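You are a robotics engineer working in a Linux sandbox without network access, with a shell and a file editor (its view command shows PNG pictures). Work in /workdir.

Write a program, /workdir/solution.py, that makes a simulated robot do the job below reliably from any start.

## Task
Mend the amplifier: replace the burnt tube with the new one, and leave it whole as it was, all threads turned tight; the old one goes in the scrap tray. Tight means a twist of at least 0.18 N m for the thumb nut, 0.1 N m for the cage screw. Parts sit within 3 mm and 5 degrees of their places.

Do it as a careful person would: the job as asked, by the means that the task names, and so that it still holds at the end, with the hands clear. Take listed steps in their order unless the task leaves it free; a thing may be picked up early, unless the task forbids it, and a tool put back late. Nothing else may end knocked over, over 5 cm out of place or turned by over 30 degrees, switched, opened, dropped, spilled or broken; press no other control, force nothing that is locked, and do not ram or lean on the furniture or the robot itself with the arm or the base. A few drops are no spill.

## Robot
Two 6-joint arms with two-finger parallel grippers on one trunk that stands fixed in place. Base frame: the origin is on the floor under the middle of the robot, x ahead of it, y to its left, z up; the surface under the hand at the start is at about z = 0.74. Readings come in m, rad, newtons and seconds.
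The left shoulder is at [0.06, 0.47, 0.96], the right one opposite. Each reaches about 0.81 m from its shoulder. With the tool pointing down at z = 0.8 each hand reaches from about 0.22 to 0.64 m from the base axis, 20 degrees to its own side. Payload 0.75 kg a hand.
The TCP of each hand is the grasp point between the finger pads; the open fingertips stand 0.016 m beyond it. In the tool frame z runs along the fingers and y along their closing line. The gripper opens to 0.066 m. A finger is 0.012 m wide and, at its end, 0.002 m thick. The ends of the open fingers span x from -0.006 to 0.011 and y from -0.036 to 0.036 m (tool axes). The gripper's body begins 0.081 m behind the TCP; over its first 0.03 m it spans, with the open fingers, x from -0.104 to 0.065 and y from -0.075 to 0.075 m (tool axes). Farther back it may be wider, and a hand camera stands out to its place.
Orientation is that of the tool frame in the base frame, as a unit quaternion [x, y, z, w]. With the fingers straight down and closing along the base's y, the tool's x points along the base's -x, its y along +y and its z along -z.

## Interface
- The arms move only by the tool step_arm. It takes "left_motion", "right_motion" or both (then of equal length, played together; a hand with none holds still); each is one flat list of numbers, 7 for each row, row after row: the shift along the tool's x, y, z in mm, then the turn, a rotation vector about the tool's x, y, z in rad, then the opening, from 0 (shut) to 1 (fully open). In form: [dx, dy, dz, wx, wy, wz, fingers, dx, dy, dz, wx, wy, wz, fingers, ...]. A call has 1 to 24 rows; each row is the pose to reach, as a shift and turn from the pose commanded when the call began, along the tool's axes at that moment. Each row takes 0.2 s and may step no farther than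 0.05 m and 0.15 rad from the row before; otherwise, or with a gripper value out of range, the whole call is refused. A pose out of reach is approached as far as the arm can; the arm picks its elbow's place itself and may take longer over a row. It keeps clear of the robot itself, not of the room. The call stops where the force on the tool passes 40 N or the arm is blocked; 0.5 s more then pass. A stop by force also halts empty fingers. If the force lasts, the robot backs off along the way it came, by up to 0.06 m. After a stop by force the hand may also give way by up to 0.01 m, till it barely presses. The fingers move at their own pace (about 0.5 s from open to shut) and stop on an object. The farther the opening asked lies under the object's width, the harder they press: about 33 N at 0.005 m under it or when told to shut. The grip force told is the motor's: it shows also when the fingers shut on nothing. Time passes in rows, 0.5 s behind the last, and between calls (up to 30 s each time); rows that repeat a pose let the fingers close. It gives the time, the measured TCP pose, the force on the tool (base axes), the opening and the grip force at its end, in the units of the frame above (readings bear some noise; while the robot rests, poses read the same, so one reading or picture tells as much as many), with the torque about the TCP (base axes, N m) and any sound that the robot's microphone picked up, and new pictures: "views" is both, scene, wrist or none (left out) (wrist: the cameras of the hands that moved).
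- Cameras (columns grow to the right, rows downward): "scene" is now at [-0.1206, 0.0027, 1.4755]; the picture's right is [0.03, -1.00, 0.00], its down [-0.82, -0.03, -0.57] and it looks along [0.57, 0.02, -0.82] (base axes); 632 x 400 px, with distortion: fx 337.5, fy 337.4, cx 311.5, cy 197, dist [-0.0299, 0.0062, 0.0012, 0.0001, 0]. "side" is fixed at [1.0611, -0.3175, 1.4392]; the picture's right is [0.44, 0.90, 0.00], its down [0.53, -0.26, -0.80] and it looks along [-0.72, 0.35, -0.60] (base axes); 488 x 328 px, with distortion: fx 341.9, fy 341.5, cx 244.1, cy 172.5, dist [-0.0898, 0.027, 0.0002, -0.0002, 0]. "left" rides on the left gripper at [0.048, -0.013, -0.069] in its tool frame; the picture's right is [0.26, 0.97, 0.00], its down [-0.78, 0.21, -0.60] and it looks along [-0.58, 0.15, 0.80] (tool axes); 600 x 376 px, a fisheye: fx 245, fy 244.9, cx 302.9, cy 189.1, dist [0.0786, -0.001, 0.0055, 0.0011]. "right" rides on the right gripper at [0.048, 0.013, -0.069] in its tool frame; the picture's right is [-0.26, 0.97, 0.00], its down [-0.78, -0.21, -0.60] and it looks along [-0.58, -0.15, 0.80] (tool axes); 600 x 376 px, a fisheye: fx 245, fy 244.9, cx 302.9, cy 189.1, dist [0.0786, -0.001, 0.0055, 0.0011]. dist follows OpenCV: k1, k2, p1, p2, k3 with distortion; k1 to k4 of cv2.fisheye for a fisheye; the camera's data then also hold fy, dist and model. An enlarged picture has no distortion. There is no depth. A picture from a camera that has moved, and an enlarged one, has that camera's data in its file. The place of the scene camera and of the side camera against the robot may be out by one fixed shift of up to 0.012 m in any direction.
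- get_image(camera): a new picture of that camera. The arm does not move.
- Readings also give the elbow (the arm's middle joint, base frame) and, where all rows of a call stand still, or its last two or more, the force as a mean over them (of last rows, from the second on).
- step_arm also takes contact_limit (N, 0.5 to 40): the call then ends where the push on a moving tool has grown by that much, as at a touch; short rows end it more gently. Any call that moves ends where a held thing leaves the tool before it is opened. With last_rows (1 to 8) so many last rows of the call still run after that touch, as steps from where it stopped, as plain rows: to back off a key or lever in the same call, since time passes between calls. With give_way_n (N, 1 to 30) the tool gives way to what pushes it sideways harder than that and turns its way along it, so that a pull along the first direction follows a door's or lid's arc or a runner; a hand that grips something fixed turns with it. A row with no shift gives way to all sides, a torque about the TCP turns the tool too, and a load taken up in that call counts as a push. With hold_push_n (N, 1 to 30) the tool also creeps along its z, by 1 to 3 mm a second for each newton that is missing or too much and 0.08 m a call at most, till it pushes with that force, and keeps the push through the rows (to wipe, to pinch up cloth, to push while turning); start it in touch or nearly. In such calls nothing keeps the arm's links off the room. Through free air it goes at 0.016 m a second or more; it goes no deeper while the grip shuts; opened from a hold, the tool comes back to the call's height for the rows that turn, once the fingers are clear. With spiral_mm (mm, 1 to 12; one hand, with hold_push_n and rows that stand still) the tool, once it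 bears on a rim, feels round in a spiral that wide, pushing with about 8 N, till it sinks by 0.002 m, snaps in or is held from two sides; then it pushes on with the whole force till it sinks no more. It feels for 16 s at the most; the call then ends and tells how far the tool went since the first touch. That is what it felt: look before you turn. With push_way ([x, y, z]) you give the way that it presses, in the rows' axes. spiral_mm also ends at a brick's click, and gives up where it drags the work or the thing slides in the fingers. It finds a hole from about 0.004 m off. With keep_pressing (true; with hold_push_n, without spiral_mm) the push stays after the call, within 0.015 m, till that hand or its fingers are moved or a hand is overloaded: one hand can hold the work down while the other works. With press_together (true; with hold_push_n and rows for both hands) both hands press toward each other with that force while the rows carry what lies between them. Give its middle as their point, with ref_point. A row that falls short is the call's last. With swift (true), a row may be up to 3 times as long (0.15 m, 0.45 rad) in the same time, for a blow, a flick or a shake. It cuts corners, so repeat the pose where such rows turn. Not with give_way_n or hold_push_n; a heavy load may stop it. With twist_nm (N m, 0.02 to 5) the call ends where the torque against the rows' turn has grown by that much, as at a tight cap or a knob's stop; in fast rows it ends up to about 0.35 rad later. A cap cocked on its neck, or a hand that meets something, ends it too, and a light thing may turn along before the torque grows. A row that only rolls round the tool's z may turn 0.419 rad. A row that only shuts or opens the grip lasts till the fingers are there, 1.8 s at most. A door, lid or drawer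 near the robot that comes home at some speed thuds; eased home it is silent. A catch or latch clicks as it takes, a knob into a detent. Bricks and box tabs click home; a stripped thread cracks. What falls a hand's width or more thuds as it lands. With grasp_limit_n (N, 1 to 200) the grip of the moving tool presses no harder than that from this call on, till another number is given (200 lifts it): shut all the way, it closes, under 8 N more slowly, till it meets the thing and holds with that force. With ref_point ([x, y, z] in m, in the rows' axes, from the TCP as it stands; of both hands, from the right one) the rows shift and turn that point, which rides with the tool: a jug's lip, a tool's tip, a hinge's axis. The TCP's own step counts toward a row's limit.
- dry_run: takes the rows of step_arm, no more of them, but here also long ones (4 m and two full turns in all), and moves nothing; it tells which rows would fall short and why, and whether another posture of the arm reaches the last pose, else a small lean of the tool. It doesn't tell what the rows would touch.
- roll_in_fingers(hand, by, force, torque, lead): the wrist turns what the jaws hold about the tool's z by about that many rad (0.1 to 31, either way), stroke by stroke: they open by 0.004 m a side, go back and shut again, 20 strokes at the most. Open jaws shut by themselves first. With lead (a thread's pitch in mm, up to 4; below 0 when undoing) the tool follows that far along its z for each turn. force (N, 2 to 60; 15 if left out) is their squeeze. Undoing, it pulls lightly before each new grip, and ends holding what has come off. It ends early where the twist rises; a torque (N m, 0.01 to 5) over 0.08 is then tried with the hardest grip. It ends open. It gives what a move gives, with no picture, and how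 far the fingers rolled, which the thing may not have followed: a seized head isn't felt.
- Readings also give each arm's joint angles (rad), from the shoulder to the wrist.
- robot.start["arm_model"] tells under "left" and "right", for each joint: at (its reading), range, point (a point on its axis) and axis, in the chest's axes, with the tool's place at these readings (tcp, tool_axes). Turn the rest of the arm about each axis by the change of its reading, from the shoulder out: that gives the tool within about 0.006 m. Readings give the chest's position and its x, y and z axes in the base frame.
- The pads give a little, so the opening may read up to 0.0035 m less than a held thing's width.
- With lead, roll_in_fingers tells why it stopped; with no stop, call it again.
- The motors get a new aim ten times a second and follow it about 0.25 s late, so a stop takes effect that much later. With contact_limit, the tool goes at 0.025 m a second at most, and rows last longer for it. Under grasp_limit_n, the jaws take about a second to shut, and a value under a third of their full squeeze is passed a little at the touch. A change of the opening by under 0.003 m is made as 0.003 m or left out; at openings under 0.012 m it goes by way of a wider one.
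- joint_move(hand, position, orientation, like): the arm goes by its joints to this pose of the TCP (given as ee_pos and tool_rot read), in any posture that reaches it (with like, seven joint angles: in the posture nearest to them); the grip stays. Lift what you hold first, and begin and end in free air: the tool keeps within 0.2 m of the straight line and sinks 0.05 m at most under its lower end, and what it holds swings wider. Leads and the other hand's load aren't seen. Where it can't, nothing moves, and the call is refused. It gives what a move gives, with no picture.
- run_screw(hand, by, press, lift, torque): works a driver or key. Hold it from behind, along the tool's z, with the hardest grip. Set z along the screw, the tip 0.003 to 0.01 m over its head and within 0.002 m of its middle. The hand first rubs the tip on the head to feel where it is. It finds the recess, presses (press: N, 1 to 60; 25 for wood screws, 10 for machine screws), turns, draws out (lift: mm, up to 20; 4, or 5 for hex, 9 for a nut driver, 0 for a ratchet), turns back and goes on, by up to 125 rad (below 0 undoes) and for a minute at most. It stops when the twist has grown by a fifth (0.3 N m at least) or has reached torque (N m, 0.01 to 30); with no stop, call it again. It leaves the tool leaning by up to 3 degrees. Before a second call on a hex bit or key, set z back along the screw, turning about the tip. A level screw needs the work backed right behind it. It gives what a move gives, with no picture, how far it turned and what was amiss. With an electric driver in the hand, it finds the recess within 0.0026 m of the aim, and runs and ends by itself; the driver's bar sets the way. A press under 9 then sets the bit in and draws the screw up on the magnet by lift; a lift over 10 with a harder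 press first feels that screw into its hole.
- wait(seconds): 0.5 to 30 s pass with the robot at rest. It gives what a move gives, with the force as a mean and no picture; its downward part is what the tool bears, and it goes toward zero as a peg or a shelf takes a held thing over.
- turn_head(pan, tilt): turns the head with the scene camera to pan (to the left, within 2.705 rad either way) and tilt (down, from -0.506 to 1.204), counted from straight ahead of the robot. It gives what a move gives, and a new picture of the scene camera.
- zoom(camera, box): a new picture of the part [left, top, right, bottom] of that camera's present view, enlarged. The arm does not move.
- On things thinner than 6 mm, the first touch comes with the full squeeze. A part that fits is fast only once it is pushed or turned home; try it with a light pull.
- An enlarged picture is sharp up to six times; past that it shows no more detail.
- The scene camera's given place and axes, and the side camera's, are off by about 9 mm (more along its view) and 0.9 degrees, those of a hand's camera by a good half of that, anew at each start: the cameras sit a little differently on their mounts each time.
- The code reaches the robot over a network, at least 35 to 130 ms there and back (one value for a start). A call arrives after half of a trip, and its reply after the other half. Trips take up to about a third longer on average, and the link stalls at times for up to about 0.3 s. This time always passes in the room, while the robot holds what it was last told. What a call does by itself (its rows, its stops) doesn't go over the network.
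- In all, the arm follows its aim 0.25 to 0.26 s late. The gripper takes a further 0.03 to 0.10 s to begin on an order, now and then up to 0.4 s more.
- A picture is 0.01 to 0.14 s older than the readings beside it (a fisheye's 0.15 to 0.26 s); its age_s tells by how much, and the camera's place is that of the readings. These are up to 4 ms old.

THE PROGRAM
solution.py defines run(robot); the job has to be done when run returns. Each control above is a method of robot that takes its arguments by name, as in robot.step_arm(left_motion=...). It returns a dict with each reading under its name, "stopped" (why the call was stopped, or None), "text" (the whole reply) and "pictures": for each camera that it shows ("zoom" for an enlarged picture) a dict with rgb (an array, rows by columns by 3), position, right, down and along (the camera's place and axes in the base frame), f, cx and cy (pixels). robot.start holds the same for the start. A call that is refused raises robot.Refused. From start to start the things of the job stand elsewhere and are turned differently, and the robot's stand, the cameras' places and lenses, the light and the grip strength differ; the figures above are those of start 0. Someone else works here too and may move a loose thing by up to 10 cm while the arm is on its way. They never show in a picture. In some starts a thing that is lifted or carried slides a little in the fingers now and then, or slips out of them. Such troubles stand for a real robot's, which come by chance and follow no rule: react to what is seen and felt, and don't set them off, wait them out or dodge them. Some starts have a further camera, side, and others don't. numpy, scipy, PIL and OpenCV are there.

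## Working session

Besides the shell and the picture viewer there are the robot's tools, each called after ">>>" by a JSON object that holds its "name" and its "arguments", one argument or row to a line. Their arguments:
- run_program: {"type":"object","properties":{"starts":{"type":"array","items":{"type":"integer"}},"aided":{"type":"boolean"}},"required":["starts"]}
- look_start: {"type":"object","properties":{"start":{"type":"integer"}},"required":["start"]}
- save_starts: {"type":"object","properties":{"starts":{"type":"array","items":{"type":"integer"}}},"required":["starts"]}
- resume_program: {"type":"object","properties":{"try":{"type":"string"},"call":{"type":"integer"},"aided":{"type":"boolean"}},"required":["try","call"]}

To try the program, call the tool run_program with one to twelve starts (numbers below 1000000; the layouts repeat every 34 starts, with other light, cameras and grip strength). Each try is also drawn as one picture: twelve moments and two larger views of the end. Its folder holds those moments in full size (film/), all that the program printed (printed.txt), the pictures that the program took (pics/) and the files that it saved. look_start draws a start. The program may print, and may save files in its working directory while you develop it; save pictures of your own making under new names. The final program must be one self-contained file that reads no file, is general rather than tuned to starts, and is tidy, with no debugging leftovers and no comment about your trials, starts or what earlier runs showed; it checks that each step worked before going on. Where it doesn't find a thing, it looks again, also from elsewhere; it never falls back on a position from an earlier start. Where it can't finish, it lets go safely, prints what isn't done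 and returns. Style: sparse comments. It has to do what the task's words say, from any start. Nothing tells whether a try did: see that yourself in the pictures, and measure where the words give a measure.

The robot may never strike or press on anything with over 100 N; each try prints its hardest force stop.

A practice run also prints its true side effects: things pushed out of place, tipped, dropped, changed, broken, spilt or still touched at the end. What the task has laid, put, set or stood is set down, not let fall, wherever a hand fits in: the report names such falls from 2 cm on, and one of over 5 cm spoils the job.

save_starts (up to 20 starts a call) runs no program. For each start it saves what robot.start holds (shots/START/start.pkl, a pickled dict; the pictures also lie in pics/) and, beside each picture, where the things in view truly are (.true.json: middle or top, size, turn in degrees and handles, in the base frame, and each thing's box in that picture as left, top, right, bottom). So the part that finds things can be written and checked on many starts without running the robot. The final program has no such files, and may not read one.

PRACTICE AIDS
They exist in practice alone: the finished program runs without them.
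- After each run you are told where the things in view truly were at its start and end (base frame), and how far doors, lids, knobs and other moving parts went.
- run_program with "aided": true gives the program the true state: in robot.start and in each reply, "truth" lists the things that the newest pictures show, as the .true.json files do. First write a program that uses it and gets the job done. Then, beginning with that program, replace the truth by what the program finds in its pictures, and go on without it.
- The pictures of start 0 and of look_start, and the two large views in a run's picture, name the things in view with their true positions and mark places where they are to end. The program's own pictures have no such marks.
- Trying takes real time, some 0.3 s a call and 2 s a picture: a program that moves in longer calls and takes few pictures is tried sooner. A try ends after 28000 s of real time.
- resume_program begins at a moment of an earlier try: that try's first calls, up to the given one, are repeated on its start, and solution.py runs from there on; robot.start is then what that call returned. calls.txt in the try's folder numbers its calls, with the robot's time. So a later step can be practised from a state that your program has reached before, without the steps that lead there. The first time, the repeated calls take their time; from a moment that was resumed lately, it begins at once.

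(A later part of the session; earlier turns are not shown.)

```bash
cd /workdir; cat src/d_fit.py src/d_parts.py src/f_thread.py src/h_run.py
```

```text
# ---------------------------------------------------------------- fitting outlines to pictures

# Colour of the inner side of an edge against its outer side; ANY takes every edge.
ANY, LIGHT, DARK = np.zeros(3), np.ones(3) / 3, -np.ones(3) / 3
RED, YELLOW = np.array([1.0, -0.7, -0.3]), np.array([0.3, 0.7, -1.0])


def marks(points, along, outward, tone):
    """Rows of point (given in mm), direction, outward side and tone."""
    return np.hstack(np.broadcast_arrays(np.asarray(points) * MM, along, outward, tone))


def ring(radius, z, tone=ANY, centre=(0, 0), facing=None, count=36):
    """A circle about z; with facing, only the half toward that direction."""
    angles = np.arange(count) * 2 * np.pi / count
    out = np.c_[np.cos(angles), np.sin(angles), np.zeros(count)]
    if facing is not None:
        out = out[out @ unit(facing * [1, 1, 0]) > 0.15]
    return marks(out * radius + [*centre, z], np.cross(Z, out), out, tone)


def edge(a, b, outward=Z, tone=ANY, count=10):
    return marks(np.linspace(a, b, count), unit(np.subtract(b, a)), outward, tone)


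def oblong(length, width, z, tone=ANY, centre=(0, 0), count=14):
    corner = lambda i, j: np.array([centre[0] + i * length / 2, centre[1] + j * width / 2, z])
    short = max(3, int(count * width / length))
    return np.vstack([edge(corner(-0.94, s), corner(0.94, s), s * Y, tone, count) for s in (1, -1)]
                     + [edge(corner(s, -0.85), corner(s, 0.85), s * X, tone, short) for s in (1, -1)])


def walls(radius, low, high, eye, tone=ANY, count=8):
    """The two outlines of a cylinder about z."""
    half = np.arccos(min(0.99, radius * MM / norm(eye[:2])))
    sides = [level(heading(eye) + s * half) for s in (1, -1)]
    return np.vstack([edge(out * radius + Z * low, out * radius + Z * high, out, tone, count) for out in sides])


def dome(radius, z, eye, tone=ANY, count=28):
    """The outline of the upper half of a ball."""
    sight = eye / MM - Z * z
    near = radius / norm(sight)
    rim = ring(1 / MM, 0, count=count)[:, :3] @ rot(swing(Z, sight)).T
    out = rim * np.sqrt(1 - near ** 2) + unit(sight) * near
    return marks(out * radius + Z * z, np.cross(unit(sight), rim), rim, tone)[out[:, 2] > -0.05]


def slopes(view, blur):
    """Steps of log colour along columns and rows."""
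    blur = 2 ** (np.round(2 * np.log2(max(blur, 1.0))) / 2)
    if blur not in view.cache:
        shrink = max(1, int(blur / 2))
        image = np.log(view.rgb.astype(np.float32) + 14)
        height, width = np.array(image.shape[:2]) // shrink
        image = cv2.resize(image[:height * shrink, :width * shrink], (width, height), interpolation=cv2.INTER_AREA)
        image = cv2.GaussianBlur(image, None, blur / shrink) * np.float32(2.5 * blur / shrink / 8)
        view.cache = {blur: (shrink, cv2.Sobel(image, -1, 1, 0), cv2.Sobel(image, -1, 0, 1))}
    return view.cache[blur]


def profiles(shape, pose, view, blur, offsets):
    """Edge strength across each mark of a shape, and how far a twist of the pose moves the mark."""
    eye = apply(inv(pose), view.eye)
    rows = shape(eye)
    points, tone = rows[:, :3], rows[:, 9:]
    see = lambda p: view.project(apply(pose, p))
    uv = see(points)
    along = unit(see(points + 1e-5 * rows[:, 3:6]) - uv)
    across = along[:, ::-1] * [1, -1]
    across *= np.where(((see(points + 1e-5 * rows[:, 6:9]) - uv) * across).sum(1) < 0, -1, 1)[:, None]
    scale = view.focal[0] / norm(points - eye)
    J = np.stack([((see(points + 1e-5 * e) - uv) * across).sum(1) for e in np.eye(3)], 1) / 1e-5 / scale[:, None]
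    J = np.c_[J, np.cross(points, J)]
    spots = uv[:, None] + across[:, None] * (scale[:, None] * offsets)[..., None]
    shrink, *images = slopes(view, blur * np.median(scale))
    gx, gy = (view.sample(image, (spots + 0.5) / shrink - 0.5) for image in images)
    normal, skew = (gx * d[:, :1, None] + gy * d[:, 1:, None] for d in (-across, along))
    toned = np.einsum('nkc,nc->nk', normal, tone) - np.abs(np.einsum('nkc,nc->nk', skew, tone))
    strength = np.where(tone.any(1)[:, None], toned, (norm(normal) - norm(skew)) / 1.7).clip(0)
    shown = view.inside(uv) & ~view.hides(apply(pose, points))
    return (strength / (strength + 0.12) * view.inside(spots))[shown], J[shown]


def fit(shape, pose, views, shifts, turns=(0, 0, 0), grain=0.2):
    """The pose near a guess at which a shape lies on the pictures' edges, and how well it does (0 to 1).

    The search goes as far as shifts (mm) and turns (degrees) along the shape's own axes.
    """
    limits = np.r_[np.multiply(shifts, MM), np.radians(turns)]
    size = norm(shape(apply(inv(pose), views[0].eye))[:, :3]).max()
    levers = np.array([1, 1, 1, size, size, size])
    random, total, spread = np.random.default_rng(0), np.zeros(6), limits.copy()
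    blur = max((spread * levers).max() / 10, grain * MM)
    for last in range(20):
        step = blur / 2
        count = int(min(norm(spread * levers) / step, 40)) + 2
        found = [profiles(shape, pose, v, blur, np.arange(-count, count + 1) * step) for v in views]
        strength, J = (np.concatenate(part) for part in zip(*found))
        if len(J) < 12:
            return pose, 0.0
        table, base = strength.ravel().astype(np.float32), np.arange(len(J)) * (2 * count + 1)

        def merit(twists):
            at = np.clip(twists @ J.T / step + count, 0, 2 * count - 1e-3).astype(np.float32)
            index = at.astype(int)
            part = at - index
            return (table[base + index] * (1 - part) + table[base + index + 1] * part).mean(1)

        twists = np.vstack([np.zeros(6), random.uniform(-1, 1, (250 * np.count_nonzero(limits), 6)) * spread])
        for noise in (0.3, 0.2, 0.12, 0.07, 0.04, 0.02):
            cost = 0.015 * (((total + twists) / (limits + 1e-12)) ** 2).sum(1) - merit(twists)
            best = twists[np.argsort(cost)[:20]]
            twists = np.vstack([best, np.repeat(best, 15, 0) + noise * spread * random.normal(size=(300, 6))])
        pose, total = pose @ frame(rot(best[0, 3:]), best[0, :3]), total + best[0]
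        if blur <= grain * MM and last:
            return pose, float(merit(best[:1])[0])
        spread = np.minimum(limits, 4 * blur / levers)
        blur = max(blur / 2, grain * MM)


# ---------------------------------------------------------------- the parts

TABLE = 0.74
STRAP = 0.92
SCREW_SPAN = 0.108
BARS = 11.3  # mm between the cage's bars

# Places in the amplifier's axes: the origin is on the cage's strap, x runs to the right and y to the back.
POSTS = [shift(side * SCREW_SPAN, 0, 0) for side in (-1, 1)]
STUD = shift(-0.024, 0, -0.035)
SOCKETS = [shift(x, 0, -0.108) for x in (-0.06, 0.012)]


def screw_shape(eye):
    """A screw's head, with its underside at z = 0."""
    return np.vstack([ring(4.1, 4.0), ring(5.5, 2.6, LIGHT, facing=eye)])


def head_shape(eye):
    """The bright top of a screw's head, from afar."""
    return ring(5, 3, LIGHT)


def cage_shape(eye):
    """The top of the cage, with the strap at z = 0."""
    return np.vstack([edge((side * 45, s * 12, 0), (side * 124, s * 12, 0), count=18) for s in (1, -1) for side in (1, -1)]
                     + [oblong(252, 100, -2, count=30), oblong(77, 13, 29, count=12)]
                     + [ring(4.6, 3.5, LIGHT, (side * 108, 0), count=16) for side in (1, -1)])


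def cage_face(eye):
    """Axes (along, out, up) and sizes of the cage's front or right end, whichever faces the eye."""
    return (np.array([Y, X, Z]), 51, 126) if eye[0] > -eye[1] else (np.array([X, -Y, Z]), 126, 51)


def cage_frame_shape(eye):
    """The rims and corners of a face of the cage, and its top."""
    axes, half, out = cage_face(eye)
    rims = [edge((4 - half, y, z) @ axes, (half - 4, y, z) @ axes, s * Z, DARK, 30) for y, z, s in ((out, -10, -1), (out, -124, -1), (out - 3, -112, 1))]
    corners = [edge((s * (half - 0.5), out - 1, -4) @ axes, (s * (half - 0.5), out - 1, -122) @ axes, s * axes[0], DARK, 24) for s in (1, -1)]
    strap = [edge((side * 55, s * 12, 0), (side * 124, s * 12, 0)) for s in (1, -1) for side in (1, -1)]
    top = [edge((-120, s * 51, -2), (120, s * 51, -2), count=24) for s in (1, -1) if half < out]
    return np.vstack(rims + corners + strap + top)


def cage_face_shape(eye):
    axes, half, out = cage_face(eye)
    last = 9 if half > out else 3.5
    bars = [edge((x + s, out - 1.5, -16) @ axes, (x + s, out - 1.5, -104) @ axes, s * axes[0], DARK, 7)
            for x in np.arange(-last, last + 1) * BARS for s in (1, -1)]
    return np.vstack([cage_frame_shape(eye), *bars])


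def nut_shape(eye):
    """The thumb nut, with its underside at z = 0."""
    return np.vstack([ring(13.3, 16, count=48), ring(3.3, 16, count=20)])


def bar_shape(eye):
    """The retainer bar, with its top at z = 0."""
    return np.vstack([oblong(106, 36, 0, RED, count=22), ring(11, 0, -RED, (36, 0)), ring(11, 0, -RED, (-36, 0)), ring(3, 0, -RED, count=14)])


def tube_shape(eye):
    """A tube along z, with the underside of its base at z = 0."""
    return np.vstack([walls(16.5, 1, 17, eye, DARK, 12), walls(13, 24, 61, eye, count=5), dome(13, 61, eye),
                      ring(16.5, 0, facing=None if eye[2] < 0 else eye), ring(16.5, 18, facing=eye)])


def tube_foot_shape(eye):
    """The part of a tube that shows while its top is gripped."""
    return np.vstack([walls(16.5, 1, 17, eye, DARK, 14), walls(13, 22, 42, eye, count=14), walls(4, -13, -7, eye, DARK, 5),
                      ring(16.5, 0, DARK, facing=eye, count=44), ring(13, 18, facing=eye, count=36)])


def tube_key_shape(eye):
    """The base of a plugged tube, with the white key line on its front."""
    line = [edge((s * 1.6, -16.6, 2), (s * 1.6, -16.6, 16), s * X, LIGHT, 12) for s in (1, -1)]
    return np.vstack([walls(16.5, 2, 16, eye, DARK, 10), ring(16.5, 0, DARK, facing=eye, count=44), *line])


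def tray_shape(eye):
    """The rim of the scrap tray."""
    return np.vstack([oblong(110, 140, 0, YELLOW, count=18), oblong(104, 134, 0, count=8)])


def amp_boxes(amp):
    return [box(amp, (280, 190, 56), (0, 36, -152)), box(amp, (250, 72, 80), (0, 90, -84)),
            box(amp, (10, 10, 104), (-24, 0, -72)), box(amp, (34, 34, 84), (66, 0, -82)),
            *[box(amp @ post, (14, 14, 122), (0, 0, -63)) for post in POSTS]]


@dataclass(frozen=True)
class Part:
    """A part that is taken off and parked."""
    name: str
    shape: object
    size: tuple       # mm
    origin: float     # height of its origin over its foot
    grip: float       # width between the fingers
    margin: float     # bare table wanted round it
    distance: float   # distance wanted from other things
    merit: float      # the least merit of a true fit

    def boxes(self, pose):
        return [box(pose, self.size, (0, 0, self.size[2] / 2 - self.origin / MM))]


CAGE = Part('cage', cage_shape, (252, 102, 154), 0.124, 0.014, 0.025, 0.22, 0.33)
NUT = Part('thumb nut', nut_shape, (27, 27, 16), 0.0, 0.027, 0.05, 0.09, 0.42)
BAR = Part('retainer bar', bar_shape, (106, 36, 12), 0.012, 0.037, 0.04, 0.08, 0.27)


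# ---------------------------------------------------------------- threads

TURNS = 6
PITCH = 1 * MM
STROKE = 2.9


class Thread:
    """A screw or nut that one hand turns with its fingers; the seat is the middle of its underside when tight."""

    def __init__(self, arm, seat, width, height, rise=0.0):
        self.arm, self.seat, self.width, self.height, self.rise = arm, seat.copy(), width, height, rise
        self.opening = width + 0.008
        # A tall part bears more lean, which keeps the arm away from full stretch.
        self.upright = arm.leaned(frame(DOWN, seat + Z * 0.004 + TIPS), 0.28 + 20 * height)[:3, :3]
        self.slope = norm(self.upright[:2, 2])

    def pose(self, roll, tips):
        """The hand about the part, with its fingertips at a height over the seat."""
        pivot = min(self.rise + self.height / 2, tips + 8 * MM)
        axis = frame(self.upright, self.seat + Z * pivot) @ shift(0, 0, pivot - tips - TIP)
        return self.arm.rolled(axis, roll) @ shift(-0.8 * MM, 0, 0)

    def lowest(self, pose):
        corners = [(x, s * (self.opening / 2 + 0.002), TIP) for x in finger_section(TIP, 0)[:2] for s in (1, -1)]
        return apply(pose, corners)[:, 2].min()

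    def level_roll(self, wanted):
        """A roll near the wanted one; a leaning hand grips with both fingers at one height."""
        if self.slope < 0.06:
            return wanted
        rolls = np.arange(-STROKE, STROKE + 0.05, 0.1)
        return min(rolls, key=lambda r: abs(self.pose(r, 0)[2, 1]) + 0.03 * abs(r - wanted))

    def feel_seat(self):
        arm, pose = self.arm, self.pose(self.level_roll(self.arm.q[5]), 0)
        arm.set_grip(self.opening)
        arm.hover(pose, 8 * MM + self.rise)
        if arm.lower(pose, 7 * MM) < -4.5 * MM:
            raise Trouble('nothing is under the fingers')
        self.seat[2] = self.lowest(arm.pose)

    def take(self, roll, clear=0.0):
        """Let go, turn the open hand to a roll and grip again, so far clear of the seat."""
        arm, roll = self.arm, self.level_roll(roll)
        spare = 0.3 * (self.rise + self.height - 4 * MM)
        low = max(clear + 0.3 * MM + spare, self.slope * (0.003 + spare))
        for attempt in range(16):
            if arm.grip == 0:
                arm.set_grip(self.opening)
            miss = arm.place(self.pose(roll, low))
            slack = attempt * 0.06 * MM
            if clear and self.lowest(arm.pose) - self.seat[2] < 0.2 * MM and miss[2] > 0.5 * MM:
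                arm.bias[2] += 0.4 * MM
            if norm(miss[:2]) < 1.3 * MM + slack and -0.8 * MM - spare - slack < miss[2] < (0.6 * MM + spare + slack if clear else 1):
                arm.set_grip(0)
                if arm.holds(self.width):
                    return
        raise Trouble('the fingers do not get hold of a threaded part')

    def turn(self, way, most=2 * STROKE, **options):
        """One stroke, tightening if way is 1; tells the turns made."""
        arm, spin = self.arm, way * self.arm.chain.spin
        self.take(-spin * STROKE, PITCH * (way > 0))
        begin = arm.q[5]
        # A leaning grip wobbles, and the head creeps out of the fingers the farther it is turned.
        room = self.rise - PITCH * (way > 0) + self.height - 1.2 * MM - self.slope * (self.width + MM)
        angle = np.clip(room / (0.22 * self.width * self.slope + 1e-9), 1.3, min(STROKE - spin * begin, most))
        arm.roll(begin + spin * angle, **options)
        turns = max(0, abs(arm.q[5] - begin) - (0 if arm.holds(self.width) else 0.6)) / (2 * np.pi)
        self.rise = float(np.clip(self.rise - way * turns * PITCH, 0, TURNS * PITCH))
        return turns

    def undo(self, turns):
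        for _ in range(30):
            turns -= self.turn(-1, 2 * np.pi * turns)
            if turns < 0.05:
                return
        raise Trouble('a thread does not come undone')

    def twist(self, angle, step, **options):
        """A short tightening turn with the deepest grip; tells whether it was stopped."""
        arm, spin = self.arm, self.arm.chain.spin
        self.take(float(np.clip(arm.q[5], -1.2, 1.2)))
        arm.roll(arm.aim[5] + spin * angle, step, **options)
        return 'torque' in arm.cell.cut

    def do_up(self, torque):
        """Turn the part down till it resists with a torque, then as tight as the fingers can."""
        turns = 0.0
        # The wrist's torque cannot be told in a far leaning hand, so there the turns are counted.
        while self.slope < 0.12 or turns < TURNS + 2:
            if turns > 2.5 * TURNS:
                raise Trouble('a thread does not come tight')
            turns += max(0.1, self.turn(1, twist_nm=0.085))
            if self.arm.cell.cut and self.rise < 1.5 * MM:
                self.rise = 0.0
                self.twist(1.0, 0.2)
                if self.twist(0.6, 0.08, twist_nm=torque):
                    break
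        for _ in range(3):
            self.twist(0.7, 0.2)


def run(robot):
    job = Job(robot)
    steps = job.steps()
    while steps and job.attempt(*steps[0]):
        steps.pop(0)
    if steps:
        job.attempt('draw back', job.back_off, 1)
        job.attempt('set down what the hands hold', job.empty_hands)
    job.attempt('clear the hands', job.clear_hands)
    print('Not done: ' + '; '.join(text for text, _ in steps) if steps else 'The amplifier is mended.')
```

```bash
cd /workdir; cat src/e_find.py; cat dev/drv.py; cat dev/env.py; cat build.py; cat dev/lg.sh
```

```text
# ---------------------------------------------------------------- maps of level planes

class Plan:
    """A square grid over a part of the table; rows run along x."""

    def __init__(self, xs, ys, pitch):
        self.origin, self.pitch = np.array([xs[0], ys[0]]), pitch
        self.xy = np.stack(np.meshgrid(np.arange(*xs, pitch), np.arange(*ys, pitch), indexing='ij'), -1)

    def points(self, z):
        return np.dstack([self.xy, np.full(self.xy.shape[:2], z)])

    def paint(self, view, z, farthest=0.6):
        """The log colours that a view gives the plane at a height; NaN where it shows nothing."""
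        points = self.points(z)
        uv, way = view.project(points), view.eye - points
        shown = view.inside(uv, 4) & (norm(way) < farthest) & (unit(way)[..., 2] > 0.45) & (view.sample(view.fingers, uv) == 0)
        colours = np.log(view.sample(view.rgb, uv).astype(np.float32) + 14)
        return np.where(shown[..., None], colours, np.float32('nan'))

    def at(self, image, points):
        index = (np.asarray(points)[..., :2] - self.origin) / self.pitch
        return ndimage.map_coordinates(image, np.moveaxis(index, -1, 0), order=1, mode='nearest')


def middle(stack, share=0.5):
    """A quantile over the first axis that leaves out NaN."""
    count = np.isfinite(stack).sum(0)
    return np.take_along_axis(np.sort(stack, 0), (share * np.maximum(count - 1, 0) + 0.5).astype(int)[None], 0)[0]


def find_cage(views, height, xs=(0.1, 0.72), ys=(-0.4, 0.62)):
    """The cage, by two light screw heads on a dark strap at a height; its y points away from the robot."""
    plan = Plan(xs, ys, 0.002)
    round_it = [(np.round(4.2 * np.cos(a)).astype(int), np.round(4.2 * np.sin(a)).astype(int)) for a in np.arange(8) * np.pi / 4]
    greys = np.stack([plan.paint(view, height + 0.003, 0.45).mean(-1) for view in views])
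    dots = [cv2.blur(g, (3, 3)) - np.max([np.roll(g, step, (0, 1)) for step in round_it], 0) for g in np.nan_to_num(greys, nan=9.0)]
    dots = np.where(np.isfinite(greys), np.clip(dots, 0, 0.3), np.nan)
    dot = np.nansum(dots, 0) / (np.isfinite(dots).sum(0) + 2)
    grey = np.nan_to_num(middle(greys), nan=5.0)
    peaks = np.argwhere(dot == ndimage.maximum_filter(dot, 9))
    peaks = peaks[np.argsort(-dot[tuple(peaks.T)])[:40]]
    best, pose = 0.0, None
    for i, a in enumerate(peaks):
        for b in peaks[:i]:
            A, B = plan.xy[tuple(a)], plan.xy[tuple(b)]
            strap = plan.at(grey, A + np.r_[0.07:0.25:0.02, 0.75:0.94:0.02][:, None] * (B - A))
            score = np.sqrt(dot[tuple(a)] * dot[tuple(b)]) / (1 + (strap.std() / 0.15) ** 2)
            if abs(norm(B - A) - 2 * SCREW_SPAN) < 0.007 and strap.mean() < np.median(grey) - 0.2 and score > best:
                best, pose = score, flat_pose(*(A + B) / 2, height, heading(B - A))
    if pose is not None and pose[:2, 1] @ pose[:2, 3] < 0:
        pose = pose @ frame(rot(Z * np.pi))
    return pose, best


def fit_cage(cage, view, coarse, fine, rise=0.0):
    """The cage in a picture of its front; the bars repeat, so the bright screw heads tell which is which."""
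    cage = fit(cage_frame_shape, cage, [view], *coarse, 0.7)[0]
    cage = fit(cage_face_shape, cage, [view], (BARS / 2, 0, 2), (0, 1, 0), 0.6)[0]
    heads = lambda M: sum(fit(head_shape, M @ post @ shift(0, 0, rise), [view], (3, 3, 0), grain=0.5)[1] for post in POSTS)
    cage = max((cage @ shift(k * BARS * MM, 0, 0) for k in range(-2, 3)), key=heads)
    return fit(cage_face_shape, cage, [view], *fine, 0.4)


class Table(Plan):
    """Brightness, redness and yellowness of a level plane in one camera, each against the bare table."""

    def __init__(self, views, amp, z=TABLE, tint=None):
        super().__init__((0.1, 0.76), (-0.66, 0.78), 0.003)
        self.z = z
        u, v, _ = np.moveaxis(apply(inv(amp), self.points(z)), -1, 0)
        out = np.maximum(np.abs(u) - 0.14, np.abs(v - 0.036) - 0.095)
        self.amp = out < 0.004
        band = (out > 0.02) & (out < 0.3) & (v < 0.13) & (self.xy[..., 0] > 0.2)
        mix = np.array([[1 / 3, 1, 0], [1 / 3, -1, 1], [1 / 3, 0, -1]], np.float32)
        maps = np.stack([self.paint(view, z) @ mix for view in views])
        self.tint = np.nanmedian(maps[:, band, 1:], (0, 1)) if tint is None else tint
        maps[..., 1:] -= self.tint
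        for colours in maps:
            plain = band & (norm(colours[..., 1:]) < 0.06)
            colours[..., 0] -= np.median(colours[plain, 0]) if plain.sum() > 200 else np.nan
        self.bright, self.red, self.yellow = np.moveaxis(middle(maps), -1, 0)

    @cached_property
    def tray(self):
        """The yellow tray with what lies in it."""
        return ndimage.binary_closing(ndimage.binary_opening(self.yellow > 0.4), np.ones((3, 3)), 8)

    @cached_property
    def room(self):
        """How far each spot is from the nearest one that is not bare table."""
        bare = (np.abs(self.bright + 0.07) < 0.37) & (self.red + self.yellow > -0.15) & (np.maximum(self.red, self.yellow) < 0.13)
        return ndimage.distance_transform_edt(np.pad(ndimage.median_filter(bare, 5) & ~self.amp, 1))[1:-1, 1:-1] * self.pitch

    def free_spots(self, length, width, yaws, margin, step=5):
        """Poses at which an oblong (mm) lies on bare table, and the room that is left round it."""
        cover = np.stack(np.meshgrid(np.linspace(-length, length, 11), np.linspace(-width, width, 5), 0), -1).reshape(-1, 3) * MM / 2
        middles = self.points(self.z)[::step, ::step][self.room[::step, ::step] > width * MM / 2 + margin]
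        for yaw in yaws:
            rooms = self.at(self.room, middles[:, None] + cover @ rot(Z * yaw).T).min(1)
            yield from ((flat_pose(*p, yaw), room) for p, room in zip(middles, rooms) if room > margin)

    def oblongs(self, inner, outer, length, width, count=4):
        """Where an oblong (mm) covers most of one map while a band round it covers most of another."""
        reach = int((np.hypot(length, width) / 2 + 14) * MM / self.pitch)
        grid = np.stack(np.mgrid[-reach:reach + 1, -reach:reach + 1], -1) * self.pitch / MM
        yaws, scores = np.arange(0, np.pi, np.pi / 36), []
        for yaw in yaws:
            out = np.max(np.abs(grid @ rot(Z * yaw)[:2, :2]) - [length / 2, width / 2], -1)
            scores.append(np.prod([cv2.filter2D(image.astype(np.float32), -1, part / part.sum(), borderType=cv2.BORDER_CONSTANT)
                                   for image, part in ((inner, out <= 0), (outer, (out > 5) & (out < 14)))], 0))
        score, yaw, found = np.max(scores, 0), yaws[np.argmax(scores, 0)], []
        while len(found) < count and score.max() > 0.2:
            best = np.unravel_index(score.argmax(), score.shape)
            found.append(flat_pose(*self.xy[best], self.z, yaw[best]))
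            score[norm(self.xy - self.xy[best]) < 0.4 * length * MM + 0.01] = 0
        return found


def sight(shape, pose, views, reach, top, grain=0.2):
    """Where a round part is: it is fitted in each view alone, and the rays through its top are crossed."""
    for within in (reach, 1.5):
        fits = [fit(shape, pose, [view], (within, within, 0), grain=grain) for view in views]
        merit = min(merit for _, merit in fits)
        eyes = np.array([view.eye for view in views])
        rays = unit(np.array([apply(M, Z * top * MM) for M, _ in fits]) - eyes)
        point = meet(eyes, rays)
        pose = moved(pose, point - apply(pose, Z * top * MM))
    return pose, merit * (norm(np.cross(point - eyes, rays)).max() < 2 * MM)


def facing(views, point, count):
    """The nearest views that show a point."""
    shown = [v for v in views if v.inside(v.project(point), 30) and not v.hides(point[None])[0]]
    return sorted(shown, key=lambda v: norm(v.eye - point))[:count]


def find_tube(table, views, allowed):
    """A dark grey tube that lies on the table or stands in the block, and the merit of its fit."""
    dark = np.nan_to_num(-table.bright - 3 * (table.red + table.yellow), nan=1).clip(0, 1)
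    wide = ndimage.minimum_filter(ndimage.uniform_filter(dark * ~table.amp, 3) > 0.5, 19)
    wide = ndimage.maximum_filter(wide, 21) | ndimage.binary_dilation(table.amp, iterations=4)
    guesses = [(M @ frame(rot(Z * turn) @ rot(Y * 1.66)) @ shift(0, 0, -0.033), (5, 8, 14), (18, 6, 0))
               for M in table.oblongs(dark * (allowed & ~wide), np.where(wide, 0.6, 1 - dark), 72, 22) for turn in (0, np.pi)]
    guesses += [(moved(M, Z * 0.004), (10, 10, 3), (0, 0, 0))
                for M in table.oblongs(table.yellow < 0.06, (table.yellow > 0.08) & (table.bright > 0), 24, 24, 2)]
    fits = [fit(tube_shape, fit(tube_shape, M, near, *limits, 1.4)[0], near, *np.multiply(limits, 0.6), 0.7)
            for M, *limits in guesses if len(near := facing(views, M[:3, 3], 4)) > 1]
    # The screwdriver's handle is grey as well, but has orange ends.
    orange = lambda M: (table.at(np.nan_to_num(table.red), apply(M, np.outer(np.linspace(-0.012, 0.078, 30), Z))) > 0.3).sum() > 1
    return max((found for found in fits if not orange(found[0])), key=lambda found: found[1], default=(None, 0.0))


def find_tray(table, views):
    """The middle of the yellow tray's rim, and the merit of its fit."""
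    yellow = table.yellow > 0.4
    fits = [fit(tray_shape, M, near, (14, 14, 0), (0, 0, 8), 0.7)
            for M in table.oblongs(yellow, ~yellow, 110, 140, 2) if (near := facing(views, M[:3, 3], 5))]
    return max(fits, key=lambda found: found[1], default=(None, 0.0))
# development driver: logs, overlays, checkpoints
exec(open('/workdir/dev/env.py').read())
import traceback, inspect, io
class Bot:
    def __init__(s,robot): s.robot=robot; s.start=robot.start; s.Refused=robot.Refused; s.n=0; s.clock=robot.start['clock']; s.last=robot.start; s.job=None; s.truth={}
    def __getattr__(s,name):
        def f(**kw):
            r=getattr(s.robot,name)(**kw); s.n+=1; s.clock=r.get('clock',s.clock); s.last=r
            for t in r.get('truth') or []: s.truth.setdefault(t['name'],[]); s.truth[t['name']]=[x for x in s.truth[t['name']] if x[0]==s.n]+[(s.n,t)]
            who=[f.function for f in inspect.stack(0)[2:8] if '/src/' in f.filename and f.function not in ('play','drive','call')][:3]
            if name=='step_arm':
                for a in s.job.cell.arms:
                    if a.side+'_motion' in kw:
                        a.read(r); LOG.write(f"{s.n} {s.clock:.1f} {a.side[0]} {'<'.join(who)} n={len(kw[a.side+'_motion'])//7} tip={(apply(a.pose,TIPS)*1000).round(1)} tilt={np.degrees(a.pose[:2,2]).round(1)} q6={a.q[5]:.3f} bend={a.q[2]-a.chain.straight:.2f} w={a.width*1000:.1f} sq={a.squeeze:.0f} F={a.force} {extra(r)}\n")
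            else: LOG.write(f"{s.n} {s.clock:.1f} {name} {'<'.join(who)} {extra(r)[:200] if name not in ('zoom','get_image') else ''}\n")
            LOG.flush()
            return r
        return f
def note(*a):
    if a[0]=='TROUBLE':
        tb=traceback.extract_tb(a[1].__traceback__); a=(*a,type(a[1]).__name__,[f'{f.name}:{f.lineno}' for f in tb[1:]]); print('   at call',BOT.n,a[2:])
    LOG.write('# '+' '.join(str(x) for x in a)+'\n')
_fit=sol.fit; FITS=[]
def fit_logged(shape,pose,views,shifts,turns=(0,0,0),grain=0.2,**k):
    M,q=_fit(shape,pose,views,shifts,turns,grain,**k); g=gap(pose,M); name=getattr(shape,'__name__','shape'); i=len(FITS)
    if name=='<lambda>' or (name=='head_shape' and shifts[0]<5): return M,q
    note(f'fit{i} {name} v={len(views)} at {(M[:3,3]*1000).round(1)} moved {(g[:3]*1000).round(1)} {np.degrees(g[3:]).round(1)} merit {q:.2f}')
    for j,v in enumerate(views[:3]):
        try: cv2.imwrite(f'f/{i:03d}_{j}.jpg',draw(v,shape,M,300,label=f'{i} {name[:-6]} {q:.2f}'))
        except Exception as e: note('draw',e)
    for v in views:
        if not hasattr(v,'vid'): v.vid=len(SHOTS); keep(v.vid,v)
    FITS.append(dict(name=name,guess=pose,pose=M,merit=q,views=[v.vid for v in views],shifts=shifts,turns=turns,grain=grain))
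    return M,q
_place=sol.Arm.place
def place_logged(self,*a,**k):
    m=_place(self,*a,**k); LOG.write(f'#   miss {(m*1000).round(1)} bias {(self.bias*1000).round(1)}\n'); return m
sol.Arm.place=place_logged
sol.fit=fit_logged; sol.note=note
def save(job,bot,name):
    class P(pickle.Pickler):
        def persistent_id(s,o): return 'bot' if o is bot else ('part:'+o.name if isinstance(o,sol.Part) else None)
    for vs in job.views.values():
        for v in vs: v.cache={}; v.__dict__.pop('fingers',None)
    with open(f'ck_{bot.clock:.1f}_{name}.pkl','wb') as f: P(f).dump(job)
class OldPart: pass
def restore(bot):
    n=start_no(); fs=[f for f in sorted(_g.glob(f'/workdir/runs/*_start{n}/ck_*.pkl')) if abs(float(os.path.basename(f).split('_')[1])-bot.clock)<1.2]
    class U(pickle.Unpickler):
        def persistent_load(s,i): return bot if i=='bot' else next(p for p in vars(sol).values() if isinstance(p,sol.Part) and p.name==i[5:])
        def find_class(s,m,n): return OldPart if n=='Part' else super().find_class(m,n)
    job=U(open(fs[-1],'rb')).load(); print('restored',fs[-1])
    for vs in job.views.values():
        for v in vs: v.__dict__.pop('vid',None)
    parts={p.name:p for p in vars(sol).values() if isinstance(p,sol.Part)}
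    job.parked={parts[p.name]:M for p,M in job.parked.items()}
    job.grips={parts[p.name]:M for p,M in getattr(job,'grips',{}).items()}
    job.homes={parts[p.name]:M for p,M in getattr(job,'homes',{}).items()}
    if not hasattr(job,'tables'): job.tables={a:sol.Table(job.views[a],job.amp[a]) for a in job.cell.arms}
    if not hasattr(job.cell,'head'): job.cell.head=View(pickle.load(open(f'/workdir/shots/{n}/start.pkl','rb'))['pictures']['scene'])
    job.cell.__dict__.setdefault('snapped',False); job.__dict__.setdefault('tight',{})
    for a in job.cell.arms:
        if not hasattr(a,'held'): a.held=None
        a.__dict__.setdefault('wary',False)
        if not hasattr(a,'bias'): a.bias=np.zeros(3); a.lead=np.zeros(6)
    return job
def stages(robot,names,after=None):
    global LOG,BOT
    LOG=open('log.txt','w'); os.makedirs('f',exist_ok=True); bot=BOT=Bot(robot); t0=time.time()
    job=bot.job=restore(bot) if bot.clock>0 else sol.Job(bot)
    try:
        for name in names:
            label=name if isinstance(name,str) else name.__name__
            note('=====',label); getattr(job,name)() if isinstance(name,str) else name(job)
            job.cell.call('wait',seconds=0.5); save(job,bot,label); print(f'{label} ok t={bot.clock:.0f} n={bot.n} real={time.time()-t0:.0f}')
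    except Exception as e:
        tb=traceback.extract_tb(e.__traceback__); print('FAILED',repr(e),f't={bot.clock:.0f} n={bot.n}',[f'{f.name}:{f.lineno}' for f in tb[1:]])
    finally:
        pickle.dump(SHOTS,open('shots.pkl','wb')); pickle.dump(FITS,open('fits.pkl','wb'))
def snap(job,tag,point=None,radius=0.16,names=()):
    """scene-camera picture (enlarged round a point) and the truth of named things"""
    cell=job.cell; os.makedirs('s',exist_ok=True)
    if not hasattr(job,'scene'): job.scene=View(pickle.load(open(f'/workdir/shots/{start_no()%34}/start.pkl','rb'))['pictures']['scene'])
    lens=job.scene; uv=lens.project(np.array(point)+radius*np.vstack([lens.pose[:3,:2].T*[[1],[0.7]],-lens.pose[:3,:2].T*[[1],[0.7]]]))
    r=cell.call('zoom',camera='scene',box=[int(v) for v in (*uv.min(0).clip(0),*np.minimum(uv.max(0),lens.size))]); cv2.imwrite(f's/{tag}.jpg',(255*(r['pictures']['zoom']['rgb'][...,::-1]/255.)**0.7).astype(np.uint8))
    note('snap',tag,[(t['name'],t['centre'],t['yaw'],t['tilt']) for t in r.get('truth') or [] if t['name'] in names])
def hand(job,arm,tag,names=()):
    os.makedirs('s',exist_ok=True); r=job.cell.call('get_image',camera=arm.side); v=View(r['pictures'][arm.side],arm); keep(tag,v)
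    cv2.imwrite(f's/{tag}.jpg',(255*(v.rgb[...,::-1]/255.)**0.7).astype(np.uint8))
    note('hand',tag,[(t['name'],t['centre'],t['yaw'],t['tilt']) for t in r.get('truth') or [] if t['name'] in names]); return v
NAMES=['cal','amp','u0','u1','cageoff','nutoff','baroff','which','scrap','new','baron','nuton','nuttight','cageon','d0','d1']
def full(robot,until=None,start=None):
    """the solution's own step loop, with logs and checkpoints"""
    global LOG,BOT
    LOG=open('log.txt','w'); os.makedirs('f',exist_ok=True); bot=BOT=Bot(robot); t0=time.time()
    job=bot.job=restore(bot) if bot.clock>0 else sol.Job(bot); job.__dict__.setdefault('done',0); line=[]
    if 'part' not in job.__dict__:
        job.part=None; job.cell.fallen=None; job.done+=job.done>7
        for k in ('head_error','deck','burnt'): job.__dict__.setdefault(k,None)
    if start is not None: job.done=NAMES.index(start)
    if bot.clock>0:
        for a in job.cell.arms: a.read(robot.start)
    try:
        for k,(text,step) in enumerate(job.steps()):
            if k<job.done: continue
            note('=====',NAMES[k])
            if not job.attempt(text,step): print('GAVE UP at',NAMES[k]); break
            job.done=k+1; job.cell.call('wait',seconds=0.5); save(job,bot,NAMES[k]); line.append(f'{NAMES[k]}@{bot.n}')
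            if NAMES[k] in SNAPS: snap(job,NAMES[k],job.amp[job.left][:3,3]-Z*0.07,0.17,SNAPS[NAMES[k]])
            if NAMES[k]==until: break
        if until is None: job.attempt('empty',job.empty_hands); job.attempt('clear',job.clear_hands)
    except Exception as e:
        tb=traceback.extract_tb(e.__traceback__); print('FAILED',repr(e),[f'{f.name}:{f.lineno}' for f in tb[1:]])
        try:
            job.cell.call('wait',seconds=1.0); r=job.cell.call('get_image',camera='scene'); cv2.imwrite('fail.png',r['pictures']['scene']['rgb'][...,::-1])
        except Exception as e: print(e)
    finally:
        print(line[-1:],f't={bot.clock:.0f} n={bot.n} real={time.time()-t0:.0f} cpu={time.process_time():.0f}')
        pickle.dump(SHOTS,open('shots.pkl','wb')); pickle.dump(FITS,open('fits.pkl','wb'))
SNAPS={}
import glob as _g, pickle, sys, time, os
import types
sol=types.ModuleType('sol'); sys.modules['sol']=sol
for _f in sorted(_g.glob('/workdir/src/[a-y]_*.py')): exec(compile(open(_f).read(),_f,'exec'),sol.__dict__)
globals().update({k:v for k,v in sol.__dict__.items() if not k.startswith('__')})
np.set_printoptions(precision=4,suppress=True,linewidth=170)
class Rec:
    def __init__(s,robot):
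        s.robot=robot; s.log=[('start',{},robot.start)]; s.Refused=robot.Refused; s.start=robot.start
    def __getattr__(s,name):
        def f(**kw):
            r=getattr(s.robot,name)(**kw); s.log.append((name,kw,r)); return r
        return f
    def save(s,fn='log.pkl'): pickle.dump(s.log,open(fn,'wb'))
def rundir(n): return _g.glob(f'/workdir/runs/{n:03d}_*')[0]
def load(n,name='log.pkl'): return pickle.load(open(rundir(n)+'/'+name,'rb'))
def truth(start):
    import json; out={}
    for f in _g.glob(f'/workdir/shots/{start%34}/pics/*.true.json'):
        for t in json.load(open(f))['things']:
            n=t['name']
            if n=='tube' and t['tilt']>10: n='new tube'
            out[n]=t
    return out
def start_no(): return int(os.getcwd().split('start')[-1].split('_')[0])
SHOTS={}
def keep(name,v):
    SHOTS[name]=dict(rgb=v.rgb,focal=v.focal,centre=v.centre,model=v.model,dist=v.dist,pose=v.pose.copy(),tool=v.owner.pose if hasattr(v.owner,'pose') else None); 
    os.makedirs('s',exist_ok=True); cv2.imwrite(f's/{name}.png',v.rgb[...,::-1]); return v
def shot(d):
    p=dict(rgb=d['rgb'],f=d['focal'][0],fy=d['focal'][1],cx=d['centre'][0],cy=d['centre'][1],model=d['model'],dist=d['dist'],right=d['pose'][:3,0],down=d['pose'][:3,1],along=d['pose'][:3,2],position=d['pose'][:3,3])
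    v=View(p); v.tool=d['tool']; return v
def shots(n): return {k:shot(d) for k,d in load(n,'shots.pkl').items()}
def quick(robot,n=None,anchor=True):
    n=start_no() if n is None else n
    rb=Rec(robot); now=robot.start; resumed=now['clock']>0
    if resumed: rb.start=pickle.load(open(f'/workdir/shots/{n}/start.pkl','rb'))
    cell=Cell(rb); cell.reply=now
    for a,e in zip(cell.arms,pickle.load(open(f'/workdir/dev/cal/{n}.pkl','rb'))): a.errors=e; a.read(now); a.grip=min(1,a.width/OPEN) if a.squeeze<3 else 0
    for a in cell.arms:
        a.aim=a.q+a.sag(a.q)
        if anchor: cell.anchor(a,a.aim)
    return rb,cell
def roll(arm,q6,step=0.4,**o):
    a=arm.aim.copy(); n=int(np.ceil(abs(q6-a[5])/step)); path=[np.r_[a[:5],t] for t in np.linspace(a[5],q6,max(n,1)+1)[1:]]
    return arm.cell.play({arm:path},**o)
def done(rb): rb.save(); pickle.dump(SHOTS,open('shots.pkl','wb'))
def aim_at(arm,point,eye_dir,dist,roll=0):
    """tool pose with the camera looking at point from direction eye_dir, gripper body as high as possible"""
    z=-unit(eye_dir); best=None
    for a in np.arange(0,6.28,0.1):
        x=unit(np.cross(z,Z+1e-3*X)); x=rot(z*a)@x; C=frame(np.c_[x,np.cross(z,x),z],np.array(point)-z*dist); M=C@inv(arm.mount); m=arm.chain.margin(arm.joints_for(M))
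        if m>0.05 and (best is None or M[2,3]>best[0]): best=(M[2,3],M)
    return best[1]
def ortho(v,M,xr,yr,px=600,grid=None,gamma=0.7,label=''):
    """view on the xy-plane of frame M; ranges in mm; x to the right, y down"""
    s=px/max(xr[1]-xr[0],yr[1]-yr[0]); xs=xr[0]+np.arange(int((xr[1]-xr[0])*s))/s; ys=yr[0]+np.arange(int((yr[1]-yr[0])*s))/s
    P=np.stack([*np.meshgrid(xs,ys),np.zeros((len(ys),len(xs)))],-1)*MM
    uv=v.project(apply(M,P)).astype(np.float32); im=cv2.remap(v.rgb[...,::-1].copy(),uv,None,cv2.INTER_CUBIC); im=(255*(im/255.)**gamma).astype(np.uint8)
    if grid:
        o=im.copy()
        for x in np.arange(np.ceil(xr[0]/grid)*grid,xr[1],grid): i=int(round((x-xr[0])*s)); cv2.line(o,(i,0),(i,9999),(0,255,0),1); cv2.putText(im,f'{x:g}',(i+2,10),0,0.35,(0,255,255),1); cv2.putText(o,f'{x:g}',(i+2,10),0,0.35,(0,255,255),1)
        for y in np.arange(np.ceil(yr[0]/grid)*grid,yr[1],grid): i=int(round((y-yr[0])*s)); cv2.line(o,(0,i),(9999,i),(0,255,0),1); cv2.putText(im,f'{y:g}',(2,i-2),0,0.35,(0,255,255),1); cv2.putText(o,f'{y:g}',(2,i-2),0,0.35,(0,255,255),1)
        im=cv2.addWeighted(im,0.72,o,0.28,0)
    cv2.putText(im,label,(30,im.shape[0]-8),0,0.5,(255,255,0),1)
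    return im
sys.path.insert(0,'/workdir')
from mont import mont
def plane(p,x,y): return frame(np.c_[x,y,np.cross(x,y)],p)
def crop(v,c,r=40,px=480,gamma=0.6):
    im=v.rgb[...,::-1] if hasattr(v,'rgb') else v; s=px/(2*r)
    xs=c[0]-r+np.arange(px)/s; ys=c[1]-r+np.arange(px)/s
    o=cv2.remap(im.copy(),np.stack(np.meshgrid(xs,ys),-1).astype(np.float32),None,cv2.INTER_CUBIC); o=(255*(o/255.)**gamma).astype(np.uint8); g=10 if r<=60 else 50
    for x in np.arange(np.ceil(xs[0]/g)*g,xs[-1],g):
        i=int(round((x-xs[0])*s)); cv2.putText(o,f'{x:g}',(i+1,10),0,0.35,(0,255,255),1)
        for y in np.arange(np.ceil(ys[0]/g)*g,ys[-1],g):
            j=int(round((y-ys[0])*s)); cv2.circle(o,(i,j),1,(0,255,0),-1); cv2.putText(o,f'{y:g}',(0,j-1),0,0.35,(0,255,255),1)
    return o
def scene_zoom(cell,point,radius,name,cam='scene'):
    lens=View(cell.robot.start['pictures'][cam]); uv=lens.project(np.array(point)+radius*np.vstack([lens.pose[:3,:2].T,-lens.pose[:3,:2].T]))
    r=cell.call('zoom',camera=cam,box=[int(v) for v in (*uv.min(0),*uv.max(0))]); return keep(name,View(r['pictures']['zoom']))
def extra(r):
    return ' | '.join(l for l in r['text'].split('\n') if not l.startswith(('clock','left_','right_','chest','head','left joints','right joints')))
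def st(a,tag='',r=None):
    print(f'{tag:10s} t={a.cell.reply["clock"]:.0f} tip',(apply(a.pose,[0,0,0.0162])*1000).round(1),'tilt',np.degrees(a.pose[:2,2]).round(1),f'q6={a.q[5]:.2f} w={a.width*1000:.1f} sq={a.squeeze}',a.force,a.moment,(r['stopped'] or '') if r else '',extra(r) if r else '')
def tr(r,name): return [(t['centre'],t['yaw'],t['tilt']) for t in r.get('truth',[]) if t['name']==name]
def pack(v):
    return dict(rgb=v.rgb,focal=v.focal,centre=v.centre,model=v.model,dist=v.dist,pose=v.pose.copy(),tool=v.tool,opening=getattr(v,'opening',0.066),side=getattr(v.owner,'side',None))
def shot(d):
    p=dict(rgb=d['rgb'],f=d['focal'][0],fy=d['focal'][1],cx=d['centre'][0],cy=d['centre'][1],model=d['model'],dist=d['dist'],right=d['pose'][:3,0],down=d['pose'][:3,1],along=d['pose'][:3,2],position=d['pose'][:3,3])
    v=View(p); v.tool=d['tool']; v.opening=d.get('opening',0.066); v.side=d.get('side'); return v
def keep(name,v):
    SHOTS[name]=pack(v); return v
def runs(n): return sorted(_g.glob(f'/workdir/runs/{n:03d}_*'),key=lambda d:int(d.split('start')[-1]))
def shots_in(d): return {k:shot(x) for k,x in pickle.load(open(d+'/shots.pkl','rb')).items()}
def draw(v,shape,pose,px=400,margin=1.5,gamma=0.7,label='',old=None):
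    P=apply(pose,shape(apply(inv(pose),v.eye))[:,:3]); uv=v.project(P); hid=v.hides(P)
    c=(uv.min(0)+uv.max(0))/2; r=max((uv.max(0)-uv.min(0)).max()/2*margin,12); s=px/(2*r)
    xs=c[0]-r+np.arange(px)/s; ys=c[1]-r+np.arange(px)/s
    o=cv2.remap(v.rgb[...,::-1].copy(),np.stack(np.meshgrid(xs,ys),-1).astype(np.float32),None,cv2.INTER_CUBIC); o=(255*(o/255.)**gamma).astype(np.uint8)
    for q,h in zip((uv-c+r)*s,hid): cv2.circle(o,(int(q[0]*16),int(q[1]*16)),18,(255,0,255) if h else (0,255,0),-1,cv2.LINE_AA,4)
    cv2.putText(o,label,(3,13),0,0.45,(0,255,255),1); return o
import glob,re,sys
s=''.join(open(f).read() for f in sorted(glob.glob('/workdir/src/[a-y]_*.py')))
s=''.join(l for l in s.splitlines(True) if not l.strip().startswith('note('))
assert 'note(' not in s
out=sys.argv[1] if len(sys.argv)>1 else '/workdir/solution.py'
open(out,'w').write(s); compile(s,out,'exec'); print(out,len(s.splitlines()),'lines')
#!/bin/bash
# lg.sh run from to : compact log
awk -v a=$2 -v b=$3 '/^[0-9]/{n=$1} n>=a && n<=b' runs/$1/log.txt | sed -E 's/ sq=[0-9]+//; s/ +/ /g; s/\[ /[/g; s/ \]/]/g; s/<[a-z_]+<[a-z_]+ / /; s/ bend=[0-9.]+//; s/tip=//; s/tilt=//; s/^([0-9]+) [0-9.]+ /\1 /' | awk '/^# miss/{printf " %s", substr($0,3); next}{printf "\n%s", substr($0,1,170)}'; echo
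```

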